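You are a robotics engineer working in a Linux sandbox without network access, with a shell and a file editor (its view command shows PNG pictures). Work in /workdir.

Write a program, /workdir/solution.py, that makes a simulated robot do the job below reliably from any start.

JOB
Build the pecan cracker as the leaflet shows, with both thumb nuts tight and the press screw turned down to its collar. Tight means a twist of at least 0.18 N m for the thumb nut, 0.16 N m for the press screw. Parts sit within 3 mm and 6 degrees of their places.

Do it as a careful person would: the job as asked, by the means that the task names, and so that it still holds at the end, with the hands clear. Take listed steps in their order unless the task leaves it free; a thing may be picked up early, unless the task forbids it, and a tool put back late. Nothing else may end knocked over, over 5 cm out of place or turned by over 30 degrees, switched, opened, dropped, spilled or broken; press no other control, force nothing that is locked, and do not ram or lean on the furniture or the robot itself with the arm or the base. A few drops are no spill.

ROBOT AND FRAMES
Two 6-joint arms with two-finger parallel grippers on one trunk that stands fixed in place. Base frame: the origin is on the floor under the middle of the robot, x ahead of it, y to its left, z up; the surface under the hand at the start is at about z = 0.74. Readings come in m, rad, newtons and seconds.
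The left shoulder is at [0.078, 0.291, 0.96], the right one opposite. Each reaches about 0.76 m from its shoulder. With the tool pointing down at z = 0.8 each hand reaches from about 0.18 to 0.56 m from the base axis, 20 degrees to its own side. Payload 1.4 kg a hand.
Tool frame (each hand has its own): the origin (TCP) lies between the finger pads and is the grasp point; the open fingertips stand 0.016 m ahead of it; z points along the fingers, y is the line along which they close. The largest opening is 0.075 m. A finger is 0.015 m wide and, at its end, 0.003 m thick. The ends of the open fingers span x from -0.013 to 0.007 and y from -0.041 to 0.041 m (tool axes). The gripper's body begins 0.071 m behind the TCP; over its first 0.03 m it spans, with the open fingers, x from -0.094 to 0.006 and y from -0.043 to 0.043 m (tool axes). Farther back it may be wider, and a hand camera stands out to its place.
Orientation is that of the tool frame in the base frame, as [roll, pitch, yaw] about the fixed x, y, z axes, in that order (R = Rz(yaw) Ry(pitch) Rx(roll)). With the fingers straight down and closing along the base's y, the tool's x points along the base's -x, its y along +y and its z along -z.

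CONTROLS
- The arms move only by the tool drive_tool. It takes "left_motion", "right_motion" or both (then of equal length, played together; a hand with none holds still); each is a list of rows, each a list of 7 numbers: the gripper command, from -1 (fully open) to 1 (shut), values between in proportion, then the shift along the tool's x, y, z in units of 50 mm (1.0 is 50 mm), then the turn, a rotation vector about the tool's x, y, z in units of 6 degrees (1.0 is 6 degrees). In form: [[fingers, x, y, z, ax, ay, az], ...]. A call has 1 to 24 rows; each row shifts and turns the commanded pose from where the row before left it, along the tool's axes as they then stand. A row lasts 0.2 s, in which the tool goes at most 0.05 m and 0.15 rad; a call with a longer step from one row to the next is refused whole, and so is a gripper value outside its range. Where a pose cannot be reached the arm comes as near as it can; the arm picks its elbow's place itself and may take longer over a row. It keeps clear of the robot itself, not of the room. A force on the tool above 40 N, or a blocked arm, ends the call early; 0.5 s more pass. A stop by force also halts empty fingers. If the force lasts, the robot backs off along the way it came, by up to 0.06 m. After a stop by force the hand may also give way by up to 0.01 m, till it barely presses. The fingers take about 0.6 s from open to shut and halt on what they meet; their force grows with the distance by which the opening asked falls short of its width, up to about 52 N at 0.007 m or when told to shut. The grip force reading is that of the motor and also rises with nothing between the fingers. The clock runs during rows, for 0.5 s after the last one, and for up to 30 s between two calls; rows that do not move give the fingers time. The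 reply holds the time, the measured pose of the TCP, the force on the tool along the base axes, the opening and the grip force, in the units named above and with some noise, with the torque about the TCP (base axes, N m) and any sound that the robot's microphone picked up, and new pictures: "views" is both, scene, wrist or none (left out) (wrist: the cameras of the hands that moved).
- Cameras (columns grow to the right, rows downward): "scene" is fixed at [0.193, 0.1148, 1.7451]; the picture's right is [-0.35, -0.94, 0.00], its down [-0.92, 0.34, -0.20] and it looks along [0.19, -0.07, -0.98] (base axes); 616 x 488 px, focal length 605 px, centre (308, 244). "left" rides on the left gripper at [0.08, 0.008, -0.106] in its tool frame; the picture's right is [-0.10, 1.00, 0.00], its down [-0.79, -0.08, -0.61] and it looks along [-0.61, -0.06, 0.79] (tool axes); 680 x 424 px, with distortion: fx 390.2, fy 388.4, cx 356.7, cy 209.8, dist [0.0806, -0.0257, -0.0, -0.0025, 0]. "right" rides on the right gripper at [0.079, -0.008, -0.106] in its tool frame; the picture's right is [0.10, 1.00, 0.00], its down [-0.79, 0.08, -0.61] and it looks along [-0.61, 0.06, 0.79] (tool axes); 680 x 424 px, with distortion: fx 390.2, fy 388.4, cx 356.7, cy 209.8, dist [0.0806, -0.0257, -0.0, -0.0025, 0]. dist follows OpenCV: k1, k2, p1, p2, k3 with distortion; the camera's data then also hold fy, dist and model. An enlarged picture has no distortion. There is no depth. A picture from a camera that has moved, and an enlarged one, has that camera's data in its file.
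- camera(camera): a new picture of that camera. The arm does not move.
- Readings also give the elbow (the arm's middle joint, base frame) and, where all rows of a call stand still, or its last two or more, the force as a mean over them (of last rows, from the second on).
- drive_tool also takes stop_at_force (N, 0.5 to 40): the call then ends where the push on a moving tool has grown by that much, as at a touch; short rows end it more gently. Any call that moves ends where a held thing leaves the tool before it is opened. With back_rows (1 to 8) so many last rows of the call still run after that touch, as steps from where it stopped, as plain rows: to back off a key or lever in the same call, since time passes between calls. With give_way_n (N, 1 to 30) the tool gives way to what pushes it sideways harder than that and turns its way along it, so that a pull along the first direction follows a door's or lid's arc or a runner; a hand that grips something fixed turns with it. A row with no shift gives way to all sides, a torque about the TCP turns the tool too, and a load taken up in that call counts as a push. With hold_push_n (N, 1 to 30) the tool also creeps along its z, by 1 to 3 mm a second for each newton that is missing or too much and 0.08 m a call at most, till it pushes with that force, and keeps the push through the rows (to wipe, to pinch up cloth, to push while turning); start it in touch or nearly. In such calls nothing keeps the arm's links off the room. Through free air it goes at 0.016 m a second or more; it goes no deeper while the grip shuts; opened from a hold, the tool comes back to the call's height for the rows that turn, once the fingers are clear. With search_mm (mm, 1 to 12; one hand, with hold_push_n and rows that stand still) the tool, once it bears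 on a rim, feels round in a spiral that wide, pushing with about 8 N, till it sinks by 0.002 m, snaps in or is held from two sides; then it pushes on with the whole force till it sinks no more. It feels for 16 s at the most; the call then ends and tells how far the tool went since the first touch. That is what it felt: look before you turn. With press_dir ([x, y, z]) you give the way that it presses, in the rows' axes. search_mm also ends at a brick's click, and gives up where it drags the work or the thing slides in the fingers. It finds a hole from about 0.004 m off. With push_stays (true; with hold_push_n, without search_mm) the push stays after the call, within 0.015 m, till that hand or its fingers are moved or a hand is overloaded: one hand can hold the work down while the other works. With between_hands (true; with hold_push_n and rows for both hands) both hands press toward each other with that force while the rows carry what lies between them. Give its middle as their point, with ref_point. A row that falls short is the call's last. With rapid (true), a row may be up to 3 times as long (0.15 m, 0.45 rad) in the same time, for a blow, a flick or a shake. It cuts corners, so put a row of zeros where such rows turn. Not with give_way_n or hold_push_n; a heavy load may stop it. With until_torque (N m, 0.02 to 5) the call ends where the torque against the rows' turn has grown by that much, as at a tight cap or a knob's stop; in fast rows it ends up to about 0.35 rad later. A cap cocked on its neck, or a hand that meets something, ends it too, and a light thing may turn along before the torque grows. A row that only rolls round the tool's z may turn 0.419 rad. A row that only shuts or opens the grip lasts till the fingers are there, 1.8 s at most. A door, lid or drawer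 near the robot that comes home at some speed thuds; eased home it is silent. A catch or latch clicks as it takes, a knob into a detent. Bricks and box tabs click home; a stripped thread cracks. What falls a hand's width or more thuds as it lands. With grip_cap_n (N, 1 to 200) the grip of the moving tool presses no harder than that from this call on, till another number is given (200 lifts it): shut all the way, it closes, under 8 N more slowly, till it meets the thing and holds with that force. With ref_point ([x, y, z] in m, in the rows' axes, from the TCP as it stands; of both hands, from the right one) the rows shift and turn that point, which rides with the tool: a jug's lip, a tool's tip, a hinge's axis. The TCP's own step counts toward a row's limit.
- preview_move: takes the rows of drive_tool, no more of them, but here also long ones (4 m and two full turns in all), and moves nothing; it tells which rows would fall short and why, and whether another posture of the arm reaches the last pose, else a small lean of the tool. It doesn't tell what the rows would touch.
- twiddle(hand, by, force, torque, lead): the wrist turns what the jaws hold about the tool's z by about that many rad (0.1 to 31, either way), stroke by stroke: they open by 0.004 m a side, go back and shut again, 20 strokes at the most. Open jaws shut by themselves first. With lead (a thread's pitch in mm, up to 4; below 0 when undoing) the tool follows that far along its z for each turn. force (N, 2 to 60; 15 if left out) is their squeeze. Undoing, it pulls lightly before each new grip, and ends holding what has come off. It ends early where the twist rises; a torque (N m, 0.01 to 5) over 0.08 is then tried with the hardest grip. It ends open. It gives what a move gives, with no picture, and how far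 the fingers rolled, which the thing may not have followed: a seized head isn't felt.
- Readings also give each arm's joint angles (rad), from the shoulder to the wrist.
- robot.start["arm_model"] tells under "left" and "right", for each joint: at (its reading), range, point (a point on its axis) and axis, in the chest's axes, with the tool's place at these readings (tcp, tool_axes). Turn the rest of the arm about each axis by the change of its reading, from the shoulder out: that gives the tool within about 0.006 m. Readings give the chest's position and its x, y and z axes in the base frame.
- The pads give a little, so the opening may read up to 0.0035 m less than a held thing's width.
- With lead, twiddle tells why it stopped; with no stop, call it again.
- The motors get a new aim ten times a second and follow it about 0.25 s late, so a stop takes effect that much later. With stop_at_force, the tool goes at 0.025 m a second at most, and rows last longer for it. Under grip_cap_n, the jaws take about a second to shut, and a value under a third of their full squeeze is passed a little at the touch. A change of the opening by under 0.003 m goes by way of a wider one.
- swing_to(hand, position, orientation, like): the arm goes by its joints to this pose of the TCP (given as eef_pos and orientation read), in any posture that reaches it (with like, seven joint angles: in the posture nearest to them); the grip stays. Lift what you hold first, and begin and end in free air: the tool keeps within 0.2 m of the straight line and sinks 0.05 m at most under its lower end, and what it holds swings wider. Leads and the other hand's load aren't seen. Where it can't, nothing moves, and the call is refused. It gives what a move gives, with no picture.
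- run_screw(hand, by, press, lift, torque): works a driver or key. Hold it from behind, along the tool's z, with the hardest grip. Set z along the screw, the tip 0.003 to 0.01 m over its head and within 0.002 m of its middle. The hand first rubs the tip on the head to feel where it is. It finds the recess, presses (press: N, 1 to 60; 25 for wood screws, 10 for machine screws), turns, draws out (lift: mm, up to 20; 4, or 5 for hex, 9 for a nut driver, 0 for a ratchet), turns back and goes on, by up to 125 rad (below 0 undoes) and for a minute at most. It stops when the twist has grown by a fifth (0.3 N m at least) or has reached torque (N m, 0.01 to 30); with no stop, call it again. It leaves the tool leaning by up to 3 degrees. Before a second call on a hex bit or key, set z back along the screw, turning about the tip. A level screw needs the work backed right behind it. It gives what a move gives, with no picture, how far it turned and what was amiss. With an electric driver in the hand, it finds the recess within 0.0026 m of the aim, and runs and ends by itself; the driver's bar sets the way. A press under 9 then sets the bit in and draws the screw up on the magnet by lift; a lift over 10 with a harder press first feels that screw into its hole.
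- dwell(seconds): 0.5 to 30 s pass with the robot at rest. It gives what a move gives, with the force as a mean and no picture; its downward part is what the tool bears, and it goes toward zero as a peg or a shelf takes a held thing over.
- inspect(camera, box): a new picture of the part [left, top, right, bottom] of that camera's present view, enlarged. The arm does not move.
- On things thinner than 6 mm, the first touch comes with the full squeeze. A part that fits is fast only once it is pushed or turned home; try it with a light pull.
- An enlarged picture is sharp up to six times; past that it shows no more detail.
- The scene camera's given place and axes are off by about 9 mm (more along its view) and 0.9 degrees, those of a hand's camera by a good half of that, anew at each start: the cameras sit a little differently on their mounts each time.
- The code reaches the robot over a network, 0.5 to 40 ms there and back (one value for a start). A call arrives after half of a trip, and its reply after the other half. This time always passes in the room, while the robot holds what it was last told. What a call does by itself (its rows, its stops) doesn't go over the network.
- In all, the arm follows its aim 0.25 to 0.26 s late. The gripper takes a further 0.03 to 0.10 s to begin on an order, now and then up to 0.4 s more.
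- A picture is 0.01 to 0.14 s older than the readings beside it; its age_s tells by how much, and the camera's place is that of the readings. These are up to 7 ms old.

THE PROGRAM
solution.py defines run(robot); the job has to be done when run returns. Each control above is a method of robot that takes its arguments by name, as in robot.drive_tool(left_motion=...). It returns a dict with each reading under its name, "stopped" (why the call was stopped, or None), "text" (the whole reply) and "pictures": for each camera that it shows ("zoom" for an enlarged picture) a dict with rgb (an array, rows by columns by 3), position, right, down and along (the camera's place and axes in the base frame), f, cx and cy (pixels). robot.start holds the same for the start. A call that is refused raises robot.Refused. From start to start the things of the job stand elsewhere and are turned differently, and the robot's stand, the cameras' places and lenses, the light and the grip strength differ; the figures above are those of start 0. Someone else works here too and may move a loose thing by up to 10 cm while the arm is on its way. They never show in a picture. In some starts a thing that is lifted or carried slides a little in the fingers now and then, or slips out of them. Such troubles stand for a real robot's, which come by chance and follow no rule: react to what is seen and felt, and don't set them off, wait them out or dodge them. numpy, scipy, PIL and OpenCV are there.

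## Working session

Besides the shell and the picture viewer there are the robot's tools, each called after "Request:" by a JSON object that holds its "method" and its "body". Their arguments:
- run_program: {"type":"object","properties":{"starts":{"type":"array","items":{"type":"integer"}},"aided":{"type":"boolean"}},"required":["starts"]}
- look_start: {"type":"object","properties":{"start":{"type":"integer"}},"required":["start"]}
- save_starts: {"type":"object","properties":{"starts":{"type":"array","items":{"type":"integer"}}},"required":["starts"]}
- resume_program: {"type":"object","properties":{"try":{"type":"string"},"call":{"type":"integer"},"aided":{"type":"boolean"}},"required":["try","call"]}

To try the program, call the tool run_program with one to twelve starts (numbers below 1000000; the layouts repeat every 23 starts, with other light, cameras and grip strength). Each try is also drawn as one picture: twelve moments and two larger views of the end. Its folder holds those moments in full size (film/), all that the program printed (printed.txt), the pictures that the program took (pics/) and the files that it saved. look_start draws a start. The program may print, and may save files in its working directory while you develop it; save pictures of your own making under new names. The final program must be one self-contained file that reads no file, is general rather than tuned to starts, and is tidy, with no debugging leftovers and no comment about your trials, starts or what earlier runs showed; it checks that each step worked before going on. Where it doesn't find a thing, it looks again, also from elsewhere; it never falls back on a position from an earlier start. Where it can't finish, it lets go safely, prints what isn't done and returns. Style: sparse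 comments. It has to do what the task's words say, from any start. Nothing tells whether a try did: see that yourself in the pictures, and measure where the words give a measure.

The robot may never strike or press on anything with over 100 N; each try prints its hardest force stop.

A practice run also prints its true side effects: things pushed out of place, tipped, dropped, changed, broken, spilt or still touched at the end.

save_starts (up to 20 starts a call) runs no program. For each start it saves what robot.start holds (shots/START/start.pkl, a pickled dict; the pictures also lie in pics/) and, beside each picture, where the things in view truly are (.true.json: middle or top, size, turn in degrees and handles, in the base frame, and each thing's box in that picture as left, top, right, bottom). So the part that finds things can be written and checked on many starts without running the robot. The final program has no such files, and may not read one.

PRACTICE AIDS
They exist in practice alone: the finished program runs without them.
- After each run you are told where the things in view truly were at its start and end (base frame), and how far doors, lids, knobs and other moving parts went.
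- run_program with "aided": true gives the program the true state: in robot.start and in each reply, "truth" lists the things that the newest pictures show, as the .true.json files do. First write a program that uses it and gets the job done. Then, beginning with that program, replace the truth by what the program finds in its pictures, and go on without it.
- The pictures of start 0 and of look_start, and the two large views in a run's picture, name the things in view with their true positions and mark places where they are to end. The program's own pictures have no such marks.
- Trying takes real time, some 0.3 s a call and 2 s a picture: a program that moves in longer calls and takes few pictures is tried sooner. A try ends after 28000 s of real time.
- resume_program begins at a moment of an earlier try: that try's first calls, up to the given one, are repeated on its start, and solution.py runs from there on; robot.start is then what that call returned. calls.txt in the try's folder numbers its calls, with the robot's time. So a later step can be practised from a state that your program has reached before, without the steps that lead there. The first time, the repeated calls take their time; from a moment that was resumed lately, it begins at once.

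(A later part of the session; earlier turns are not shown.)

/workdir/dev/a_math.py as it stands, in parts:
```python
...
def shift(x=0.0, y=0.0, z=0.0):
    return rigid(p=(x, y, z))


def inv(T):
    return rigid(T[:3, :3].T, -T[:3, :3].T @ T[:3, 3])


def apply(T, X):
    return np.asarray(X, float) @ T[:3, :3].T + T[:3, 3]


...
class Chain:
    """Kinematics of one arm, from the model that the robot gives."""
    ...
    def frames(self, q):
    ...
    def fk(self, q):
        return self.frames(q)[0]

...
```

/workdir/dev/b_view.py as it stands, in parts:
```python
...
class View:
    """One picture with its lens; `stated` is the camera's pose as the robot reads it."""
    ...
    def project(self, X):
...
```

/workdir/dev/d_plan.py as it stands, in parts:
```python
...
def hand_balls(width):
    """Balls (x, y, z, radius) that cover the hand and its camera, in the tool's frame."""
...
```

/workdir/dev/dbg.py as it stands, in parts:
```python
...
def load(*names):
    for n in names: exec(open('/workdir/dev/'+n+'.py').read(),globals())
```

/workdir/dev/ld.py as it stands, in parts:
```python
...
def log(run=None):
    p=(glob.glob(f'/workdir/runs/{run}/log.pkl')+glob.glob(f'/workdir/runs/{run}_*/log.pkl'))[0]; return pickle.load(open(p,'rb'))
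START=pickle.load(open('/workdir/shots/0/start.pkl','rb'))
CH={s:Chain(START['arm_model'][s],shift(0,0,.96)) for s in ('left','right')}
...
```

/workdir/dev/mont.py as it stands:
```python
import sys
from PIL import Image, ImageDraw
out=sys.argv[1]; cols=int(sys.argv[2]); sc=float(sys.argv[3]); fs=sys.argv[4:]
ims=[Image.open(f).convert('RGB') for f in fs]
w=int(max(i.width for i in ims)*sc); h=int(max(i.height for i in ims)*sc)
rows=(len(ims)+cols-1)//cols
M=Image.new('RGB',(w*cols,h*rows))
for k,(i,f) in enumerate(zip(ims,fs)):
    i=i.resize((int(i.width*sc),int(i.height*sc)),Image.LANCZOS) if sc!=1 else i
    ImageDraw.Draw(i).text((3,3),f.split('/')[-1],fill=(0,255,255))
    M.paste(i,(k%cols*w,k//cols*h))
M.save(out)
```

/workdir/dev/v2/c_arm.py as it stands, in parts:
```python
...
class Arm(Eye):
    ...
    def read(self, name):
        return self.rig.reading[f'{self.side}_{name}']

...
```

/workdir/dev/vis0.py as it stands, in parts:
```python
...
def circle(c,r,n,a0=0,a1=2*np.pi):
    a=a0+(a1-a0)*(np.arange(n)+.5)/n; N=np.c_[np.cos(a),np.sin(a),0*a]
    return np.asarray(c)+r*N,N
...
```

```bash
cd /workdir/dev; cat x_dev.py; echo ------; cat y_drop.py; echo -----; cat e16.py; echo ----; cat tr.sh; ./tr.sh 028_start0 419 700 'sight\|trace' | cut -c1-220 | head -150
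```

```text
# ---- development helpers
import pickle, time, copy, glob, traceback, functools
np.set_printoptions(precision=2, suppress=True, linewidth=250)
LOG, EXAM, OFFSET, DEPTH, TRUTH, JOB = [], [], [0], [0], {}, [None]
TR = open('trace.txt', 'w')
def ncall(): return len(LOG) + OFFSET[0]
def note(*a): print(f'{ncall():4d}' + ' ' * DEPTH[0], *a, file=TR, flush=True)
def mm(v):
    v = np.asarray(v); return np.r_[v[:3] * 1e3, np.degrees(v[3:])]
def lag(arm):
    q = arm.chain.ik(arm.aim); return np.degrees(q - arm.q) if q is not None else None
_call = Rig.call
def _logged(self, name, **kw):
    reply = _call(self, name, **kw)
    LOG.append(dict(name=name, kw=kw, r={k: v for k, v in self.reading.items() if k not in ('pictures', 'arm_model')}, x=self.belief.x.copy(),
                    arms={s: dict(q=a.q.copy(), aim=a.aim.copy(), cam=a.camera(), pose=a.pose(), hold=a.hold) for s, a in self.arms.items()}))
    if reply.get('stopped'): note('STOPPED', name, reply['stopped'])
    elif name != 'preview_move' and 'out of reach' in reply['text']: note('REACH', name, [l for l in reply['text'].split('\n') if 'out of reach' in l])
    snd = [l for l in reply['text'].split('\n') if 'sound' in l or 'heard' in l]
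    if snd: note('SOUND', snd)
    return reply
Rig.call = _logged
_vinit = View.__init__
def _vi(self, p): _vinit(self, p); self.call = ncall()
View.__init__ = _vi
def nearest(job, p, z=False):
    ts = [t for t in job.rig.reading.get('truth', []) if 'centre' in t and 'pecan' != t['name']]
    return min(ts, key=lambda t: norm((np.array(t['centre']) - p)[:3 if z else 2]), default=None)
def versus(job, shape, T):
    c = apply(T, shape.height / 2 * UP); t = nearest(job, c, True)
    return '' if t is None else f"| {t['name']} err {(c - t['centre']) * 1e3} tilt {t['tilt']} yaw {np.degrees(wrap(yaw_of(T) - rad(t['yaw'] + 30 * (shape is Screw)), getattr(shape, 'period', 0) or 1e-9)):.1f}"
def show(a):
    if isinstance(a, Eye): return a.side
    if isinstance(a, type): return a.__name__
    if isinstance(a, Thing): return f'{a.shape.__name__}{a.pose[:3, 3] * 1e3}'
    if isinstance(a, Grip): return f'Grip({a.cost:.1f} {a.arm.side} p{np.degrees(a.pitch):.0f} take{np.degrees(a.take):.0f} put{np.degrees(a.put):.0f} sw{np.degrees(a.sweep):.0f})'
    if isinstance(a, np.ndarray) and a.shape == (4, 4): return f'T{np.round(a[:3, 3] * 1e3)}'
    if isinstance(a, (list, tuple)): return ','.join(show(x) for x in a)
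    if isinstance(a, (float, np.floating)): return f'{a:.3f}'
    if isinstance(a, (bool, np.bool_, int, type(None))): return str(a)
    return '.'
def wrapm(cls, name, before=True, after=None):
    f = getattr(cls, name)
    def g(self, *a, **k):
        if before: note(name, *map(show, a))
        DEPTH[0] += 1
        try: r = f(self, *a, **k)
        except Trouble as e:
            if not getattr(e, 'told', 0): note('TROUBLE', e); e.told = 1
            raise
        finally: DEPTH[0] -= 1
        if after: after(self, r, *a, **k)
        return r
    setattr(cls, name, g)
FITS = []
_match = match
def match(view, shape, M, *a, **k):
    fit = _match(view, shape, M, *a, **k); FITS.append((view, shape, fit)); return fit
REF = []
_refine = refine
def refine(zoom, rough, spread):
    r = _refine(zoom, rough, spread); REF.append((zoom, rough, r)); return r
def _exam(job, r, eye, view, guesses, spans, spread):
    guess = guesses[0][1]; shapes = [g[0] for g in guesses]; guesses = [(s.__name__, T) for s, T in guesses]
    if REF:
        z, rough, (shape, fit) = REF.pop(); T = eye.camera() @ fit.M
        note('exam', eye.side, ' '.join(f'{s.__name__}:{f.score:.2f}/{f.seen}' for s, f in rough + [(shape, fit)]), 'OK' if r else 'NO', T[:3, 3] * 1e3, *(('ax', T[:3, 2], len(guesses)) if len(guesses) > 9 else ('d', mm(gap(T, guess)))), versus(job, shape, T))
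        EXAM.append(dict(view=view.call, zoom=z.call, side=eye.side, shapes=[s.__name__ for s in shapes], shape=shape.__name__, cam=eye.camera(), guess=guess, guesses=guesses, spans=spans, spread=spread, M=fit.M, score=fit.score,
                     blockers=[(s.__name__ if isinstance(s, type) else eye.width, p) for s, p in view.blockers], truth=nearest(job, apply(T, shape.height / 2 * UP), True), ok=bool(r)))
    else: note('exam', eye.side, shapes[0].__name__, 'nothing', f'{max(f.merit() for v, s, f in FITS):.2f}', guess[:3, 3] * 1e3)
    FITS.clear()
wrapm(Scout, 'examine', False, _exam)
def _sight(job, r, eye, view=None):
    f = FITS[-1][2]; FITS.clear(); b = job.belief
    note('sight', eye.side, f'{f.score:.2f}/{f.seen}', r, f"s{getattr(b, 'surprise', 0):.1f}", mm(untwist(inv(f.prior) @ f.M)), versus(job, Base, b.base()) if DEPTH[0] < 3 or not r else '')
wrapm(Scout, 'sight', False, _sight)
for n in ('survey', 'calibrate', 'overlook'): wrapm(Scout, n)
for n in ('fetch', 'pick', 'set_aside', 'insert', 'start_thread', 'tighten', 'mount', 'recover', 'confirm', 'let_go', 'check_seat'): wrapm(Job, n)
wrapm(Job, 'inspect', False, lambda j, r, arm, part: note('inspect', 'model', part.pose[:3, 3] * 1e3, 'seen', None if r is None else mm(untwist(r))))
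wrapm(Job, 'pull_tight', False, lambda j, r, arm, tool, start: note('pull', r, [e['r'][arm.side + '_torque'][2] for e in itertools.takewhile(lambda e: 'grip_cap_n' not in e['kw'], LOG[::-1])][::-1]))
for n in ('carrying', 'turning', 'righting'): wrapm(Planner, n, False, lambda p, r, *a: note('plan', show(r)))
wrapm(Planner, 'place_aside', False, lambda p, r, a: note('place', show(r), f'tilt {np.degrees(tilt_of(r)):.0f}'))
def state(arm):
    job = JOB[0]; T = arm.pose() @ (arm.hold if arm.holds else np.eye(4))
    return f"{mm(untwist(inv(job.belief.base()) @ T))[:5 if arm.holds else 3]} h{np.degrees(heading_of(arm.pose())):.0f} lag {lag(arm)} F {arm.read('contact_force')} T {arm.read('torque')} w {arm.width * 1e3:.1f}/{arm.read('gripper_force')}"
wrapm(Arm, 'settle', False, lambda a, r, goal, point=(0, 0, 0), *x, **k: note('settle', f'{r:.1f}', mm(gap(a.pose() @ shift(*point), goal @ shift(*point)))))
wrapm(Arm, 'learn_fingers', False, lambda a, r, v: note('fingers', r, len(v), f'{a.belief.surprise:.1f}', mm(a.belief.part(a.side, 0)), np.degrees(a.belief.part(a.side, 1))))
for n in ('sink', 'feel_way_in'): wrapm(Arm, n, False, lambda a, r, *x, n=n, **k: note(n, state(a)))
def _traced(a, r, poses, press=0, **k):
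    if press or k or (a.holds and a.pose()[2, 3] < .88 and norm(a.pose()[:2, 3] - a.belief.base()[:2, 3]) < .08): note('trace', len(poses), r, state(a))
wrapm(Arm, 'trace', False, _traced)
wrapm(Arm, 'fingers', False, lambda a, r, w, f=200: w or note('shut', f, a.width, a.read('gripper_force')))

class _P(pickle.Pickler):
    def persistent_id(self, o):
        if isinstance(o, type) and globals().get(o.__name__) is o and o.__module__ == Job.__module__: return o.__name__
        if o is JOB[0].rig.robot: return 'robot'
        if isinstance(o, dict) and 'rgb' in o: return 'none'
def keep(job):
    _P(open(f'state_{ncall()}.pkl', 'wb')).dump(job); note('KEPT', ncall())
def restore(robot, run, call):
    class U(pickle.Unpickler):
        def persistent_load(self, i): return robot if i == 'robot' else None if i == 'none' else globals()[i]
    OFFSET[0] = call
    job = JOB[0] = U(open(glob.glob(f'/workdir/runs/{run}*/state_{call}.pkl')[0], 'rb')).load()
    job.room.__dict__.setdefault('strays', set())
    return job
for n in ('fetch', 'insert', 'tighten'):
    def k(self, *a, f=getattr(Job, n)):
        keep(self); return f(self, *a)
    setattr(Job, n, k)
_build = Job.build
def _b(self):
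    JOB[0] = self; t = time.process_time()
    try: _build(self)
    except Exception: note(traceback.format_exc()); raise
    finally:
        note('END', self.rig.reading['clock'], 'cpu', time.process_time() - t); pickle.dump(dict(log=LOG, exam=EXAM), open('log.pkl', 'wb'))
Job.build = _b
------

# drops on purpose, to practise the recovery
DROPS = {}
def drop(job, arm):
    note('DROP', arm.holds.__name__, (arm.pose() @ arm.hold)[:3, 3] * 1e3)
    arm.fingers(0.06); arm.fingers(0)
    job.check_width(arm, arm.holds)
_insert = Job.insert
def _ins(job, grip, x):
    arm, shape = grip.arm, grip.arm.holds
    todo = DROPS.get((shape, round(x, 2)), [])
    if todo:
        kind, a, b = todo.pop(0)
        if kind == 'table':
            spot = job.room.free_spots()[0]
            job.travel(arm, raised(arm, rigid(hand_axes(bearing(arm, spot) + b, grip.pitch + rad(a)), spot), job.ceiling(arm)))
        else:
            job.approach(arm, x, grip.put); job.check_hold(arm)
            T = job.carrying(arm, job.seat(x, shape.TOUCH + b) @ shift(*a), grip.put)
            job.travel(arm, T); arm.settle(T, tries=3)
        drop(job, arm)
    return _insert(job, grip, x)
Job.insert = _ins
Job.tighten = lambda job, part, x: setattr(part, 'pose', shift(x, 0, part.shape.HOME))
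-----
def run(robot):
    DROPS.update({(Cup, 0): [('table', -35, 0), ('seat', (0.004, 0.002), 0.02)],
                  (Bridge, 0): [('table', -20, 0.5)],
                  (Nut, -0.06): [('table', -40, 0), ('seat', (0.002, 0.004), 0.02)],
                  (Screw, 0): [('table', 0, 0)]})
    restore(robot, '025_start0', 69).build()
----
#!/bin/bash
# tr.sh RUN from to [extra exclusion]
awk -v a=$2 -v b=$3 '$1>=a && $1<=b' /workdir/runs/$1*/trace.txt | grep -v "settle\|overlook\|KEPT\|recover\|survey${4:+\|$4}" | sed -E 's/( [A-Za-z]+:[0-9.]+\/[0-9]+){3,}( [A-Za-z]+:[0-9.]+\/[0-9]+)/ ..\2/; s/ +/ /g; s/lag \[[^]]*\]//' | cut -c1-190
 419 shut 200 0.0 40.3
 419 TROUBLE the thumb nut is not between the fingers
 421 mount Nut -0.060
 421 fetch Nut T[458. 38. 853.]
 425 exam scene .. Nut:0.84/213 OK [379.14 -60.73 739.84] ax [-0.01 -0. 1. ] 30 | thumb nut err [-1.96 0.25 0.34] tilt 0 yaw 1.9
 426 exam scene .. Nut:0.70/314 OK [310.67 65.63 745.72] ax [-0.11 0.07 0.99] 30 | thumb nut err [-1.3 -0.77 6.15] tilt 180 yaw -0.6
 427 exam scene Screw:0.58/125 Screw:0.39/142 NO [ 684.34 -226.5 740.14] d [-6.28 12.12 0.44 0.01 -0.03 36.89] | oak block err [279.33 -36.51 17.64] tilt 0 yaw -23.1
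 427 confirm left Nut[379.03 -60.75 739.84] -1.196
 431 exam left .. Nut:0.94/210 OK [379.14 -63.53 742.93] ax [-0. 0.02 1. ] 30 | thumb nut err [-1.88 -2.33 3.42] tilt 0 yaw 1.4
 433 plan Grip(4.2 left p14 take-69 put57 sw180)
 433 pick Nut[379.11 -63.29 742.92] Grip(4.2 left p14 take-69 put57 sw180)
 438 exam left Nut:0.80/207 Nut:0.98/207 OK [378.14 -63.73 742.83] d [-0.97 -0.44 -0.09 -0.17 -0.05 0.61] | thumb nut err [-2.86 -2.71 3.33] tilt 0 yaw 2.0
 441 exam left Nut:0.83/207 Nut:0.91/207 OK [378.33 -64.22 742.53] d [ 0.19 -0.51 -0.3 -0.14 -0.09 14.78] | thumb nut err [-2.69 -3.2 3.03] tilt 0 yaw 1.8
 444 shut 200 0.0266 51.9
 445 insert Grip(4.2 left p14 take-69 put57 sw180) -0.060
 451 exam left Nut:0.85/174 Nut:0.89/171 OK [462.45 60.95 895.03] d [-0.08 0.71 -0.95 0.02 1.36 0.29] | thumb nut err [-1.53 -0.19 -2.23] tilt 23 yaw 0.3
 457 exam left Nut:0.77/176 Nut:0.84/173 OK [456.24 37.92 860.12] d [-0.32 -0.53 0.38 -0.72 0.27 13.46] | thumb nut err [-1.66 -0.97 -0.38] tilt 1 yaw 1.3
 463 sink [-59.89 -0.11 115.04 0.26 0.19] h59  F [-1.2, 1.7, 1.2] T [0.29, 0.59, 0.02] w 26.6/52.0
 464 start_thread left T[456. 36. 875.] . 3.142
 468 let_go left Nut
 471 mount Nut 0.060
 471 fetch Nut T[482. 156. 853.]
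 471 confirm right Nut[310.67 65.63 745.72] 2.017
 477 exam right Nut:0.56/207 Nut:0.63/210 OK [311.34 68.5 742.73] d [ 0.67 2.87 -3. 5.23 4.32 -1.11] | thumb nut err [0.02 1.34 3.22] tilt 180 yaw -2.1
 481 plan Grip(4.7 left p14 take47 put71 sw180)
 481 pick Nut[310.96 68.31 742.72] Grip(4.7 left p14 take47 put71 sw180)
 486 exam left Nut:0.78/211 Nut:0.87/211 OK [312. 64.3 738.82] d [ 1.04 -4.01 -3.89 -0.04 0.02 0.43] | thumb nut err [ 1. -2.69 -0.68] tilt 180 yaw -1.7
 492 shut 200 0.0268 52.1
 493 insert Grip(4.7 left p14 take47 put71 sw180) 0.060
 498 exam left Nut:0.76/176 Nut:0.84/177 OK [481.21 132.67 904.96] d [ 0.22 -1.08 0.47 2.55 7.33 12.47] | thumb nut err [-1.33 -0.9 -4.92] tilt 146 yaw -4.2
 504 exam left Nut:0.74/178 Nut:0.84/179 OK [481.47 155.69 865.18] d [ 0.03 0.02 -0.03 -0.03 -0.67 14.31] | thumb nut err [-1.62 -0.3 -4.32] tilt 179 yaw -3.6
 510 sink [ 60.16 0.96 112.38 0.62 -0.21] h73  F [-6.4, 2.7, 0.1] T [-0.06, -0.06, 0.02] w 26.8/52.1
 511 start_thread left T[481. 154. 875.] . 3.142
 514 TROUBLE the thread of the thumb nut has not taken
 516 mount Nut 0.060
 516 insert Grip(4.7 left p14 take47 put71 sw180) 0.060
 521 exam left Nut:0.78/176 Nut:0.81/177 OK [481.52 131.53 904.69] d [-0.12 -0.12 0.36 0.06 1.28 0.27] | thumb nut err [-1.94 -1.01 -4.24] tilt 146 yaw -2.2
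 527 exam left Nut:0.65/176 Nut:0.88/177 OK [481.01 156.61 862.87] d [ 0.06 0.14 -0.12 0.32 0.13 0.6 ] | thumb nut err [-1.93 0.56 -4.63] tilt 180 yaw -1.2
 531 sink [ 60.51 1.19 111.34 1.6 0. ] h72  F [-5.0, 2.1, 0.2] T [0.0, 0.06, -0.02] w 26.8/51.7
 532 start_thread left T[480. 155. 875.] . 3.142
 534 TROUBLE the thread of the thumb nut has not taken
 536 mount Nut 0.060
 536 insert Grip(4.7 left p14 take47 put71 sw180) 0.060
 541 exam left Nut:0.77/175 Nut:0.82/178 OK [480.7 131.72 905.25] d [-0.07 -0.13 0.32 2.11 7.23 11.9 ] | thumb nut err [-2.77 -0.78 -3.7 ] tilt 146 yaw -0.1
 547 exam left Nut:0.70/178 Nut:0.84/179 OK [479.56 156.1 862.68] d [ 0.2 0.27 -0.27 -0.14 -1.29 13.64] | thumb nut err [-1.55 0.13 -3.82] tilt 179 yaw -3.6
 551 sink [ 59.89 1.16 113.9 -0.32 -0.17] h74  F [-2.5, 1.5, -0.1] T [0.0, 0.03, -0.02] w 26.8/52.0
 552 start_thread left T[481. 154. 875.] . 3.142
 555 TROUBLE the thread of the thumb nut has not taken
 557 set_aside left
 557 place T[300. 260. 740.] tilt 0
 561 exam left Nut:0.77/177 Nut:0.85/179 OK [295.57 258.3 759.45] d [-0. 0.03 0.07 -0.36 -0.63 0.74] | thumb nut err [-0.42 -1.6 -4.05] tilt 180 yaw -2.3
 564 sink [125.14 200.63 -2.88 0.09 0.7 ] h-70  F [-2.2, -0.1, 1.1] T [0.02, -0.05, 0.04] w 26.8/52.0
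 564 let_go left Nut
 567 mount Nut 0.060
 567 fetch Nut T[481. 156. 854.]
 567 confirm left Nut[297.11 259.39 737.17] -0.170
 571 exam left .. Nut:0.72/227 OK [291.95 263.76 753.02] ax [ 0.52 -0.11 -0.85] 30 | thumb nut err [-0.61 0.83 -2.17] tilt 180 yaw -2.8
 571 TROUBLE the thumb nut is out of reach
 573 mount Nut 0.060
 573 fetch Nut T[481. 156. 854.]
 573 confirm left Nut[291.95 263.76 753.02] -0.155
 576 exam left .. Nut:0.72/214 OK [301.74 260.89 742. ] ax [-0.58 0.22 0.79] 30 | thumb nut err [-0.18 0.72 0.68] tilt 180 yaw 1.2
 577 plan Grip(1.0 left p8 take-19 put-19 sw0)
 577 pick Nut[301.74 260.89 742. ] Grip(1.0 left p8 take-19 put-19 sw0)
 582 exam left Nut:0.68/254 Nut:0.65/215 OK [304.65 259.11 735.85] d [ 2.91 -1.78 -6.15 -1.77 -7.4 -0.02] | thumb nut err [ 1.92 -0.86 -6.21] tilt 180 yaw 2.3
 586 exam left Nut:0.60/210 Nut:0.66/214 OK [305.28 258.78 739.58] d [ 0.63 -0.33 3.72 -11.65 -3.08 11.63] | thumb nut err [ 1.84 -1.3 -3.22] tilt 180 yaw -0.5
 592 shut 200 0.0268 52.5
 593 set_aside left
 593 place T[301. 262. 742.] tilt 12
 598 exam left Nut:0.63/171 Nut:0.70/168 OK [300.21 262.07 760.71] d [-0.11 0.58 -0.61 -1.54 -1.71 13.28] | thumb nut err [-1.91 0.64 -4.98] tilt 140 yaw 6.3
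 603 sink [128.31 195.84 1.53 8.36 -12.61] h30  F [-1.7, 0.6, 3.5] T [0.03, -0.06, 0.0] w 26.8/51.7
 603 let_go left Nut
 606 confirm left Nut[302.43 261.55 741.59] 0.890
 610 exam left .. Nut:0.82/229 OK [289.49 255.34 758.66] ax [ 0.03 0.04 -1. ] 30 | thumb nut err [-1.25 0.64 2.17] tilt 180 yaw -2.3
 611 exam left .. Nut:0.33/270 NO [727.08 185.89 749.49] ax [-0.32 0.93 0.17] 60 | cracker leaflet err [ 15.38 31.82 -122.05] tilt 0 yaw -4.6
 612 plan Grip(26.1 left p-32 take39 put39 sw0)
 612 pick Nut[289.49 255.34 758.66] Grip(26.1 left p-32 take39 put39 sw0)
 617 exam left Nut:0.84/254 Nut:0.88/254 OK [289.91 256.73 758.47] d [ 0.42 1.39 -0.19 -2.05 2.2 0.05] | thumb nut err [-1.15 1.73 1.97] tilt 180 yaw -2.3
 621 exam left Nut:0.83/252 Nut:0.86/251 OK [290.16 256.18 757.85] d [ 0.24 -0.55 -0.62 -1.97 1.54 -0.34] | thumb nut err [-1.14 0.89 1.36] tilt 180 yaw -2.7
 623 shut 200 0.0263 52.1
 624 set_aside left
 624 place T[335. 269. 756.] tilt 103
 630 exam left Nut:0.75/201 Nut:0.74/198 OK [331.18 265.77 773.14] d [ 0.97 -2.2 -0.8 7.42 -13.25 -3.94] | thumb nut err [-0.9 0.49 -1.82] tilt 99 yaw 0.5
 634 sink [ 142.46 164.95 14.74 -3.24 -109.87] h-41  F [-0.9, -1.3, 3.7] T [0.05, -0.02, 0.04] w 26.3/51.9
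 634 let_go left Nut
 637 confirm left Nut[335.49 269.38 754.79] -1.158
 641 exam left .. Nut:0.74/250 OK [332.89 270.59 753.85] ax [ 0.5 -0.87 -0.03] 30 | thumb nut err [-0.86 0.24 -0.44] tilt 90 yaw -1.1
 642 plan Grip(6.4 left p-32 take-66 put-66 sw0)
 642 pick Nut[332.89 270.59 753.85] Grip(6.4 left p-32 take-66 put-66 sw0)
 647 exam left Nut:0.72/265 Nut:0.77/284 OK [333.9 267.18 756.09] d [ 1. -3.41 2.24 -1.14 3.15 0.09] | thumb nut err [ 0.14 -3.18 1.71] tilt 90 yaw -1.0
 651 exam left Nut:0.66/264 Nut:0.77/286 OK [334.64 267.9 754.77] d [ 0.74 0.72 -1.31 6.89 -8.61 -0.53] | thumb nut err [ 0.88 -2.44 0.15] tilt 90 yaw -1.7
 656 TROUBLE the fingers do not get round the thumb nut
 659 mount Nut 0.060
 659 fetch Nut T[481. 156. 854.]
 659 confirm right Nut[334.64 267.9 754.77] 1.993
 665 exam right .. Nut:0.75/250 OK [329.75 266.4 762.38] ax [ 0.71 -0.35 -0.61] 30 | thumb nut err [-2.23 0.41 3.18] tilt 90 yaw 5.7
 668 plan Grip(15.6 left p-32 take-27 put-27 sw0)
 668 pick Nut[329.75 266.4 762.38] Grip(15.6 left p-32 take-27 put-27 sw0)
 672 exam left Nut:0.42/230 Nut:0.47/232 NO [332.83 264.19 762.66] d [ 3.08 -2.21 0.28 -1.93 10.76 -2.49] | thumb nut err [-0.35 -2.24 2.55] tilt 90 yaw 4.4
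 672 TROUBLE the thumb nut is not where it was
 675 END 1284.1 cpu 260.82617042100003
```

```bash
cd /workdir/dev; awk '$1>=642 && $1<=660' /workdir/runs/028*/trace.txt | cut -c1-200; ls /workdir/runs/028*/ | head -30; ls /workdir/runs | tail -12; cat ex.py; cat ld.py; nproc
```

```text
 642   plan Grip(6.4 left p-32 take-66 put-66 sw0)
 642   pick Nut[332.89 270.59 753.85] Grip(6.4 left p-32 take-66 put-66 sw0)
 647    exam left Nut:0.72/265 Nut:0.77/284 OK [333.9  267.18 756.09] d [ 1.   -3.41  2.24 -1.14  3.15  0.09] | thumb nut err [ 0.14 -3.18  1.71] tilt 90 yaw -1.0
 648    settle 0.9 [-1.34 -1.14 -1.15 -0.26 -0.13 -1.51]
 651    exam left Nut:0.66/264 Nut:0.77/286 OK [334.64 267.9  754.77] d [ 0.74  0.72 -1.31  6.89 -8.61 -0.53] | thumb nut err [ 0.88 -2.44  0.15] tilt 90 yaw -1.7
 656    settle 42.5 [-0.32 -3.3  28.69 -0.21 -0.19 -0.34]
 656    TROUBLE the fingers do not get round the thumb nut
 656 recover left True
 659 recover right True
 659 mount Nut 0.060
 659  KEPT 659
 659  fetch Nut T[481. 156. 854.]
 659   confirm right Nut[334.64 267.9  754.77] 1.993
 659    overlook right . 1.993 Nut[334.64 267.9  754.77]
calls.txt
film
film.png
log.pkl
pics
printed.txt
solution.py
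state_174.pkl
state_196.pkl
state_216.pkl
state_268.pkl
state_295.pkl
state_318.pkl
state_341.pkl
state_366.pkl
state_391.pkl
state_421.pkl
state_445.pkl
state_471.pkl
state_493.pkl
state_516.pkl
state_536.pkl
state_567.pkl
state_573.pkl
state_659.pkl
state_69.pkl
state_99.pkl
trace.txt
023_start0
024_start0
024_start2
024_start3
024_start7
025_start0
025_start3
025_start6
025_start7
026_start0
027_start0
028_start0
exec(open('/workdir/dev/ld.py').read())
import json,sys
def picture(run,call):
    d=glob.glob(f'/workdir/runs/{run}')+glob.glob(f'/workdir/runs/{run}_*'); d=d[0]
    cs=[int(l.split()[0]) for l in open(d+'/calls.txt') if l.split()[-1] in('camera','inspect')]
    fs=sorted((p for p in glob.glob(d+'/pics/*.png') if '/000_' not in p),key=lambda p:int(p.split('/')[-1].split('_')[0])); f=fs[cs.index(call)-len(cs)]
    j=json.load(open(f[:-4]+'.json')); j['rgb']=cv2.imread(f)[...,::-1]; return j
def load_exam(run,e):
    vs=[View(picture(run,e[k])) for k in('view','zoom')]
    for v in vs: v.blockers=[(globals()[s] if isinstance(s,str) else Fingers(s),p) for s,p in e['blockers']]
    return vs
def show(run,calls,out='/tmp/m.png',sc=1):
    E=log(run)['exam']; ims=[]
    for c in calls:
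        e=[e for e in E if e['zoom']==c][0]; v,z=load_exam(run,e); 
        f=Fit(z,e['M'],[(globals()[e['shape']],np.eye(4))],[1e-6]*6,(3,)); ims.append(overlay(z,f))
    h=min(i.shape[0] for i in ims); cv2.imwrite(out,cv2.resize(np.hstack([i[:h] for i in ims]),None,fx=sc,fy=sc))
if __name__=='__main__' and len(sys.argv)>2: show(sys.argv[1],[int(a) for a in sys.argv[2:]])
for n in ('a_math','b_view','c_arm','d_plan','e_job','dbg'): exec(open('/workdir/dev/'+n+'.py').read())
from plot import *
def mm(v):
    v = np.asarray(v); return np.r_[v[:3] * 1e3, np.degrees(v[3:])]
def log(run=None):
    p=(glob.glob(f'/workdir/runs/{run}/log.pkl')+glob.glob(f'/workdir/runs/{run}_*/log.pkl'))[0]; return pickle.load(open(p,'rb'))
START=pickle.load(open('/workdir/shots/0/start.pkl','rb'))
CH={s:Chain(START['arm_model'][s],shift(0,0,.96)) for s in ('left','right')}
np.set_printoptions(precision=2, suppress=True, linewidth=200)
2
```

```bash
cd /workdir/dev; cat > t41.py <<'E'
exec(open('/workdir/dev/ld.py').read())
L=log('028_start0')['log']
for i in range(646,658):
    e=L[i-69-1]; a=e['arms']['left']
    print(i,e['name'],a['pose'][:3,3]*1e3,CH['left'].fk(a['q'])[:3,3]*1e3,a['aim'][:3,3]*1e3,e['r']['left_contact_force'],e['r']['left_gripper_width'], np.degrees(a['q']))
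print(L[654-69-1]['r']['text'][:1500])
E
python3 t41.py; ls /workdir/runs/028*/pics | tail -14
```

```text
646 camera [338.11 257.14 797.23] [338.49 256.31 798.6 ] [336.72 258.63 792.62] [-0.6, 0.2, 1.2] 0.0462 [ 26.28  44.92  99.96  60.67 111.56 -34.3 ]
647 inspect [338.11 257.14 797.23] [338.49 256.31 798.6 ] [336.72 258.63 792.62] [-0.6, 0.2, 1.2] 0.0462 [ 26.28  44.92  99.96  60.67 111.56 -34.3 ]
648 drive_tool [339.48 253.02 796.76] [340.12 252.11 798.43] [336.72 258.63 792.62] [0.0, 0.0, -0.5] 0.0462 [ 27.23  44.85 100.    60.23 111.95 -35.1 ]
649 drive_tool [339.95 251.45 790.29] [340.31 251.19 791.5 ] [343.97 251.77 799.37] [-8.6, 3.6, 8.3] 0.0462 [ 26.86  46.26  99.15  59.95 111.17 -34.2 ]
650 camera [339.95 251.45 790.29] [340.31 251.19 791.5 ] [343.32 250.78 762.26] [-8.6, 3.6, 8.3] 0.0462 [ 26.86  46.26  99.15  59.95 111.17 -34.2 ]
651 inspect [339.95 251.45 790.29] [340.31 251.19 791.5 ] [343.32 250.78 762.26] [-8.6, 3.6, 8.3] 0.0462 [ 26.86  46.26  99.15  59.95 111.17 -34.2 ]
652 drive_tool [340.5  252.16 790.34] [341.11 252.15 791.74] [343.32 250.78 762.26] [-9.4, 3.0, 9.3] 0.0462 [ 26.86  46.33  99.14  59.91 111.64 -34.27]
653 drive_tool [340.6  252.18 790.03] [341.23 252.18 791.43] [342.29 257.99 760.63] [-7.6, 2.3, 10.5] 0.0462 [ 26.84  46.39  99.11  59.89 111.63 -34.31]
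654 drive_tool [340.61 252.13 789.81] [341.2  252.11 791.21] [340.84 257.31 757.72] [-6.8, 1.4, 10.4] 0.0462 [ 26.82  46.46  99.04  59.91 111.61 -34.08]
655 drive_tool [341.16 251.89 789.98] [340.94 252.27 792.  ] [340.33 257.62 755.98] [-10.0, 3.4, 10.5] 0.0462 [ 26.83  46.53  98.86  60.29 111.63 -34.11]
656 drive_tool [341.24 251.6  790.4 ] [341.02 251.98 792.42] [340.73 257.72 755.95] [-8.2, 2.8, 10.2] 0.0462 [ 26.85  46.53  98.74  60.45 111.6  -34.02]
657 swing_to [339.58 252.28 792.82] [339.91 251.98 795.81] [341.71 251.1  793.44] [-0.9, -0.8, 0.6] 0.0462 [ 26.96  46.13  98.74  61.18 111.59 -34.11]
clock: 1230.6
left_eef_pos: [0.3411, 0.2522, 0.7914]
left_orientation: [3.1, -0.573, 2.005]
left_contact_force: [-6.8, 1.4, 10.4]
left_torque: [0.2, 0.4, -0.02]
left_gripper_width: 0.0462
left_gripper_force: 0.2
left_joint angles: [0.468, 0.81, 0.0, 1.728, 1.045, 1.948, -0.595]
left_elbow: [0.2485, 0.2057, 1.1409]
right_eef_pos: [0.2188, -0.4729, 0.9568]
right_orientation: [-3.121, 0.024, 2.361]
right_contact_force: [0.5, 0.4, 0.2]
right_torque: [-0.02, -0.01, 0.01]
right_gripper_width: 0.04
right_gripper_force: 0.1
right_joint angles: [-0.808, 0.005, 0.0, 1.908, 1.201, 1.592, -0.028]
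right_elbow: [0.0732, -0.3148, 1.225]
left joints allow a turn about the tool's z of: [1.396, -2.793]
the left forearm leant on something, up to 27 N
chest position: [-0.0005, -0.0001, 0.96]
chest axes: [[1.0, 0.0, 0.0007], [0.0, 1.0, 0.0], [-0.0007, 0.0, 1.0]]
707_zoom.json
707_zoom.png
710_left.json
710_left.png
711_zoom.json
711_zoom.png
725_right.json
725_right.png
726_zoom.json
726_zoom.png
732_left.json
732_left.png
733_zoom.json
733_zoom.png
```

```bash
cd /workdir/dev; cat /workdir/runs/028*/printed.txt | tail -20; grep -l "leant" /workdir/runs/*/log.pkl; python3 - <<'E'
exec(open('/workdir/dev/ld.py').read())
for run in ('028_start0','025_start0','025_start7','025_start3','025_start6','024_start2'):
    L=log(run)['log']
    for i,e in enumerate(L):
        for l in e['r']['text'].split('\n'):
            if 'leant' in l and e['name'] in('drive_tool','swing_to'): print(run,i+1,l)
print([ (t['name'],t['centre']) for t in log('028_start0')['log'][-30]['r']['truth']])
E
ls /workdir/runs/028*/film
```

```text
Setback: the anvil cup is not between the fingers
Setback: the anvil cup is not between the fingers
Setback: the anvil cup is not between the fingers
Setback: the anvil cup is not between the fingers
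Setback: the bridge is not between the fingers
Setback: the thumb nut is not between the fingers
Setback: the thumb nut is not between the fingers
Setback: the thread of the thumb nut has not taken
Setback: the thread of the thumb nut has not taken
Setback: the thread of the thumb nut has not taken
Setback: the thumb nut is out of reach
Setback: the fingers do not get round the thumb nut
Setback: the thumb nut is not where it was
Not done: the second thumb nut tight, the press screw down to its collar
/workdir/runs/028_start0/log.pkl
028_start0 580 the left forearm leant on something, up to 19 N
028_start0 583 the left forearm leant on something, up to 22 N
028_start0 584 the left forearm leant on something, up to 26 N
028_start0 585 the left forearm leant on something, up to 27 N
028_start0 586 the left forearm leant on something, up to 28 N
028_start0 587 the left forearm leant on something, up to 27 N
028_start0 588 the left forearm leant on something, up to 27 N
028_start0 589 the left forearm leant on something, up to 7 N
028_start0 590 the left forearm leant on something, up to 5 N
[('cracker base', [0.471, 0.098, 0.798]), ('anvil cup', [0.471, 0.098, 0.771]), ('cracker bridge', [0.471, 0.098, 0.843]), ('thumb nut', [0.338, 0.263, 0.754]), ('thumb nut', [0.459, 0.039, 0.862]), ('press screw', [0.28, -0.006, 0.777]), ('cracker leaflet', [0.709, 0.162, 0.873]), ('oak block', [0.405, -0.19, 0.76])]
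00_122s.png
01_147s.png
02_188s.png
03_247s.png
04_309s.png
05_363s.png
06_423s.png
07_525s.png
08_628s.png
09_860s.png
10_1063s.png
11_1284s.png
```

View /workdir/runs/028_start0/film.png

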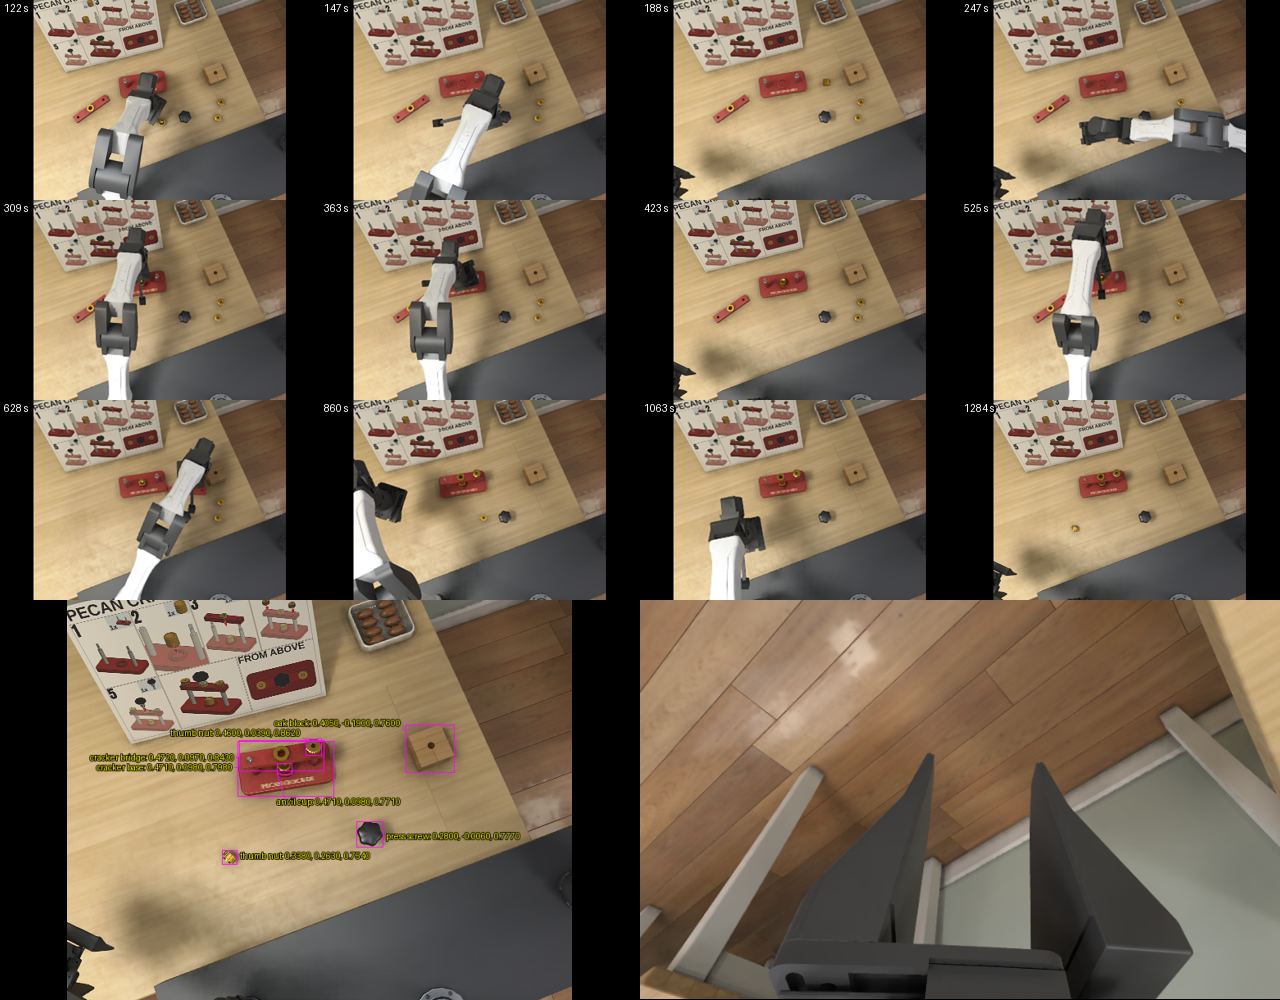

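```bash
cd /workdir/dev; python3 - <<'E'
exec(open('/workdir/dev/ld.py').read())
L=log('028_start0')['log']
for i in (648,649,654):
    a=L[i-70]['arms']['left']
    T,ax,pts=CH['left'].frames(a['q'])
    print(i,'\n',pts*1e3,'\n',ax, '\nwrist',apply(T,CH['left'].wrist)*1e3, CH['left'].wrist*1e3)
    print('cam',a['cam'][:3,3]*1e3, 'tool axes\n',T[:3,:3])
    b=hand_balls(0.046); X=apply(a['pose'],b[:,:3]); k=np.argmin(X[:,2]-b[:,3]); print('lowest',b[k],X[k]*1e3)
    print(X[:4]*1e3)
print(START['arm_model']['left'].keys())
E
python3 mont.py /tmp/m.png 2 1 $(ls /workdir/runs/028*/pics/*_left.png | tail -5 | head -4)
```

```text
648 
 [[  60.    300.    919.1 ]
 [  77.77  290.85  960.  ]
 [ 243.3   205.62 1147.18]
 [ 412.3   118.57  981.36]
 [ 416.27  116.59  897.61]
 [ 378.1   151.07  884.7 ]] 
 [[ 0.    0.   -1.  ]
 [ 0.46  0.89  0.  ]
 [ 0.46  0.89  0.  ]
 [ 0.46  0.89  0.  ]
 [ 0.81 -0.41 -0.42]
 [ 0.18 -0.51  0.84]] 
wrist [384.4  132.97 914.37] [ -43.91   -0.07 -166.34]
cam [348.19 263.74 916.2 ] tool axes
 [[-0.33  0.93 -0.18]
 [ 0.77  0.38  0.51]
 [ 0.54  0.03 -0.84]]
lowest [-0.01 -0.03  0.02  0.  ] [313.62 245.06 779.46]
[[334.07 266.04 939.47]
 [377.62 160.04 875.72]
 [385.59 140.58 909.75]
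 [393.57 121.13 943.78]]
649 
 [[  60.    300.    919.1 ]
 [  77.84  290.97  960.  ]
 [ 247.97  204.78 1142.55]
 [ 416.11  119.58  974.92]
 [ 419.74  117.8   891.14]
 [ 381.02  151.69  878.3 ]] 
 [[ 0.    0.   -1.  ]
 [ 0.45  0.89  0.  ]
 [ 0.45  0.89  0.  ]
 [ 0.45  0.89  0.  ]
 [ 0.81 -0.41 -0.43]
 [ 0.19 -0.5   0.84]] 
wrist [387.84 133.93 908.07] [ -43.91   -0.07 -166.34]
cam [348.62 262.91 909.66] tool axes
 [[-0.35  0.92 -0.19]
 [ 0.77  0.4   0.5 ]
 [ 0.54  0.03 -0.84]]
lowest [-0.01  0.03  0.02  0.  ] [363.67 264.34 772.91]
[[334.49 265.04 932.94]
 [380.05 159.62 869.63]
 [388.46 140.49 903.74]
 [396.87 121.37 937.85]]
654 
 [[  60.    300.    919.1 ]
 [  77.84  290.98  960.  ]
 [ 248.62  204.6  1141.86]
 [ 416.57  119.63  973.92]
 [ 420.13  117.88  890.14]
 [ 381.52  151.96  877.44]] 
 [[ 0.    0.   -1.  ]
 [ 0.45  0.89  0.  ]
 [ 0.45  0.89 -0.  ]
 [ 0.45  0.89 -0.  ]
 [ 0.81 -0.41 -0.43]
 [ 0.19 -0.51  0.84]] 
wrist [388.23 133.99 907.1 ] [ -43.91   -0.07 -166.34]
cam [349.   262.96 909.26] tool axes
 [[-0.35  0.92 -0.19]
 [ 0.76  0.4   0.51]
 [ 0.54  0.04 -0.84]]
lowest [-0.01 -0.03  0.02  0.  ] [314.94 243.67 772.48]
[[334.83 264.97 932.52]
 [380.54 159.89 868.76]
 [388.87 140.58 902.79]
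 [397.19 121.27 936.81]]
dict_keys(['at', 'range', 'point', 'axis', 'slides', 'tcp', 'tool_axes'])
```

View /tmp/m.png

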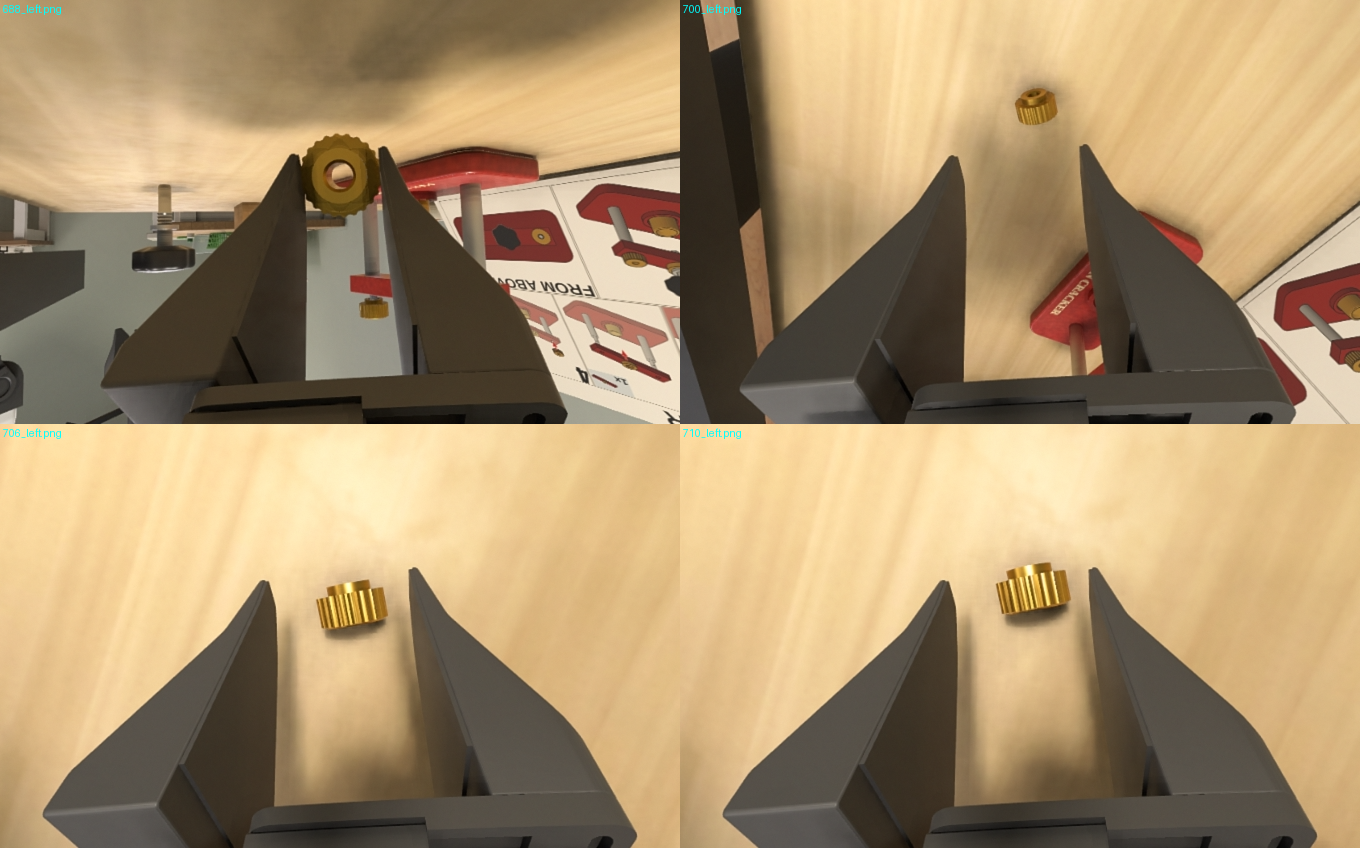

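```bash
cd /workdir/dev; python3 - <<'E'
exec(open('/workdir/dev/ld.py').read())
import json
out=[]
for k in (0,1,2,3):
    S=pickle.load(open(f'/workdir/shots/{k}/start.pkl','rb'))
    v=View(S['pictures']['scene']); img=S['pictures']['scene']['rgb'][...,::-1].copy(); sc=3
    img=cv2.resize(img,None,fx=sc,fy=sc,interpolation=cv2.INTER_CUBIC)
    for side in ('left','right'):
        ch=Chain(S['arm_model'][side],shift(0,0,.96)); q=np.array(S[side+'_joint angles'])[Chain.JOINTS]
        T,ax,pts=ch.frames(q)
        for P,r in [(pts[4]+ax[4]*d,.032) for d in (0,.025)]+[(pts[3],0.04)]:
            C=apply(inv(v.stated),P); uv=v.project(C)
            cv2.circle(img,tuple(int(x) for x in (uv+.5)*sc),int(r*v.f[0]/C[2]*sc),(0,255,0),1)
    out.append(img[500:1400,300:1500])
cv2.imwrite('/tmp/m.png',cv2.resize(np.vstack([np.hstack(out[:2]),np.hstack(out[2:])]),None,fx=.6,fy=.6))
E
```

```text
(no output)
```

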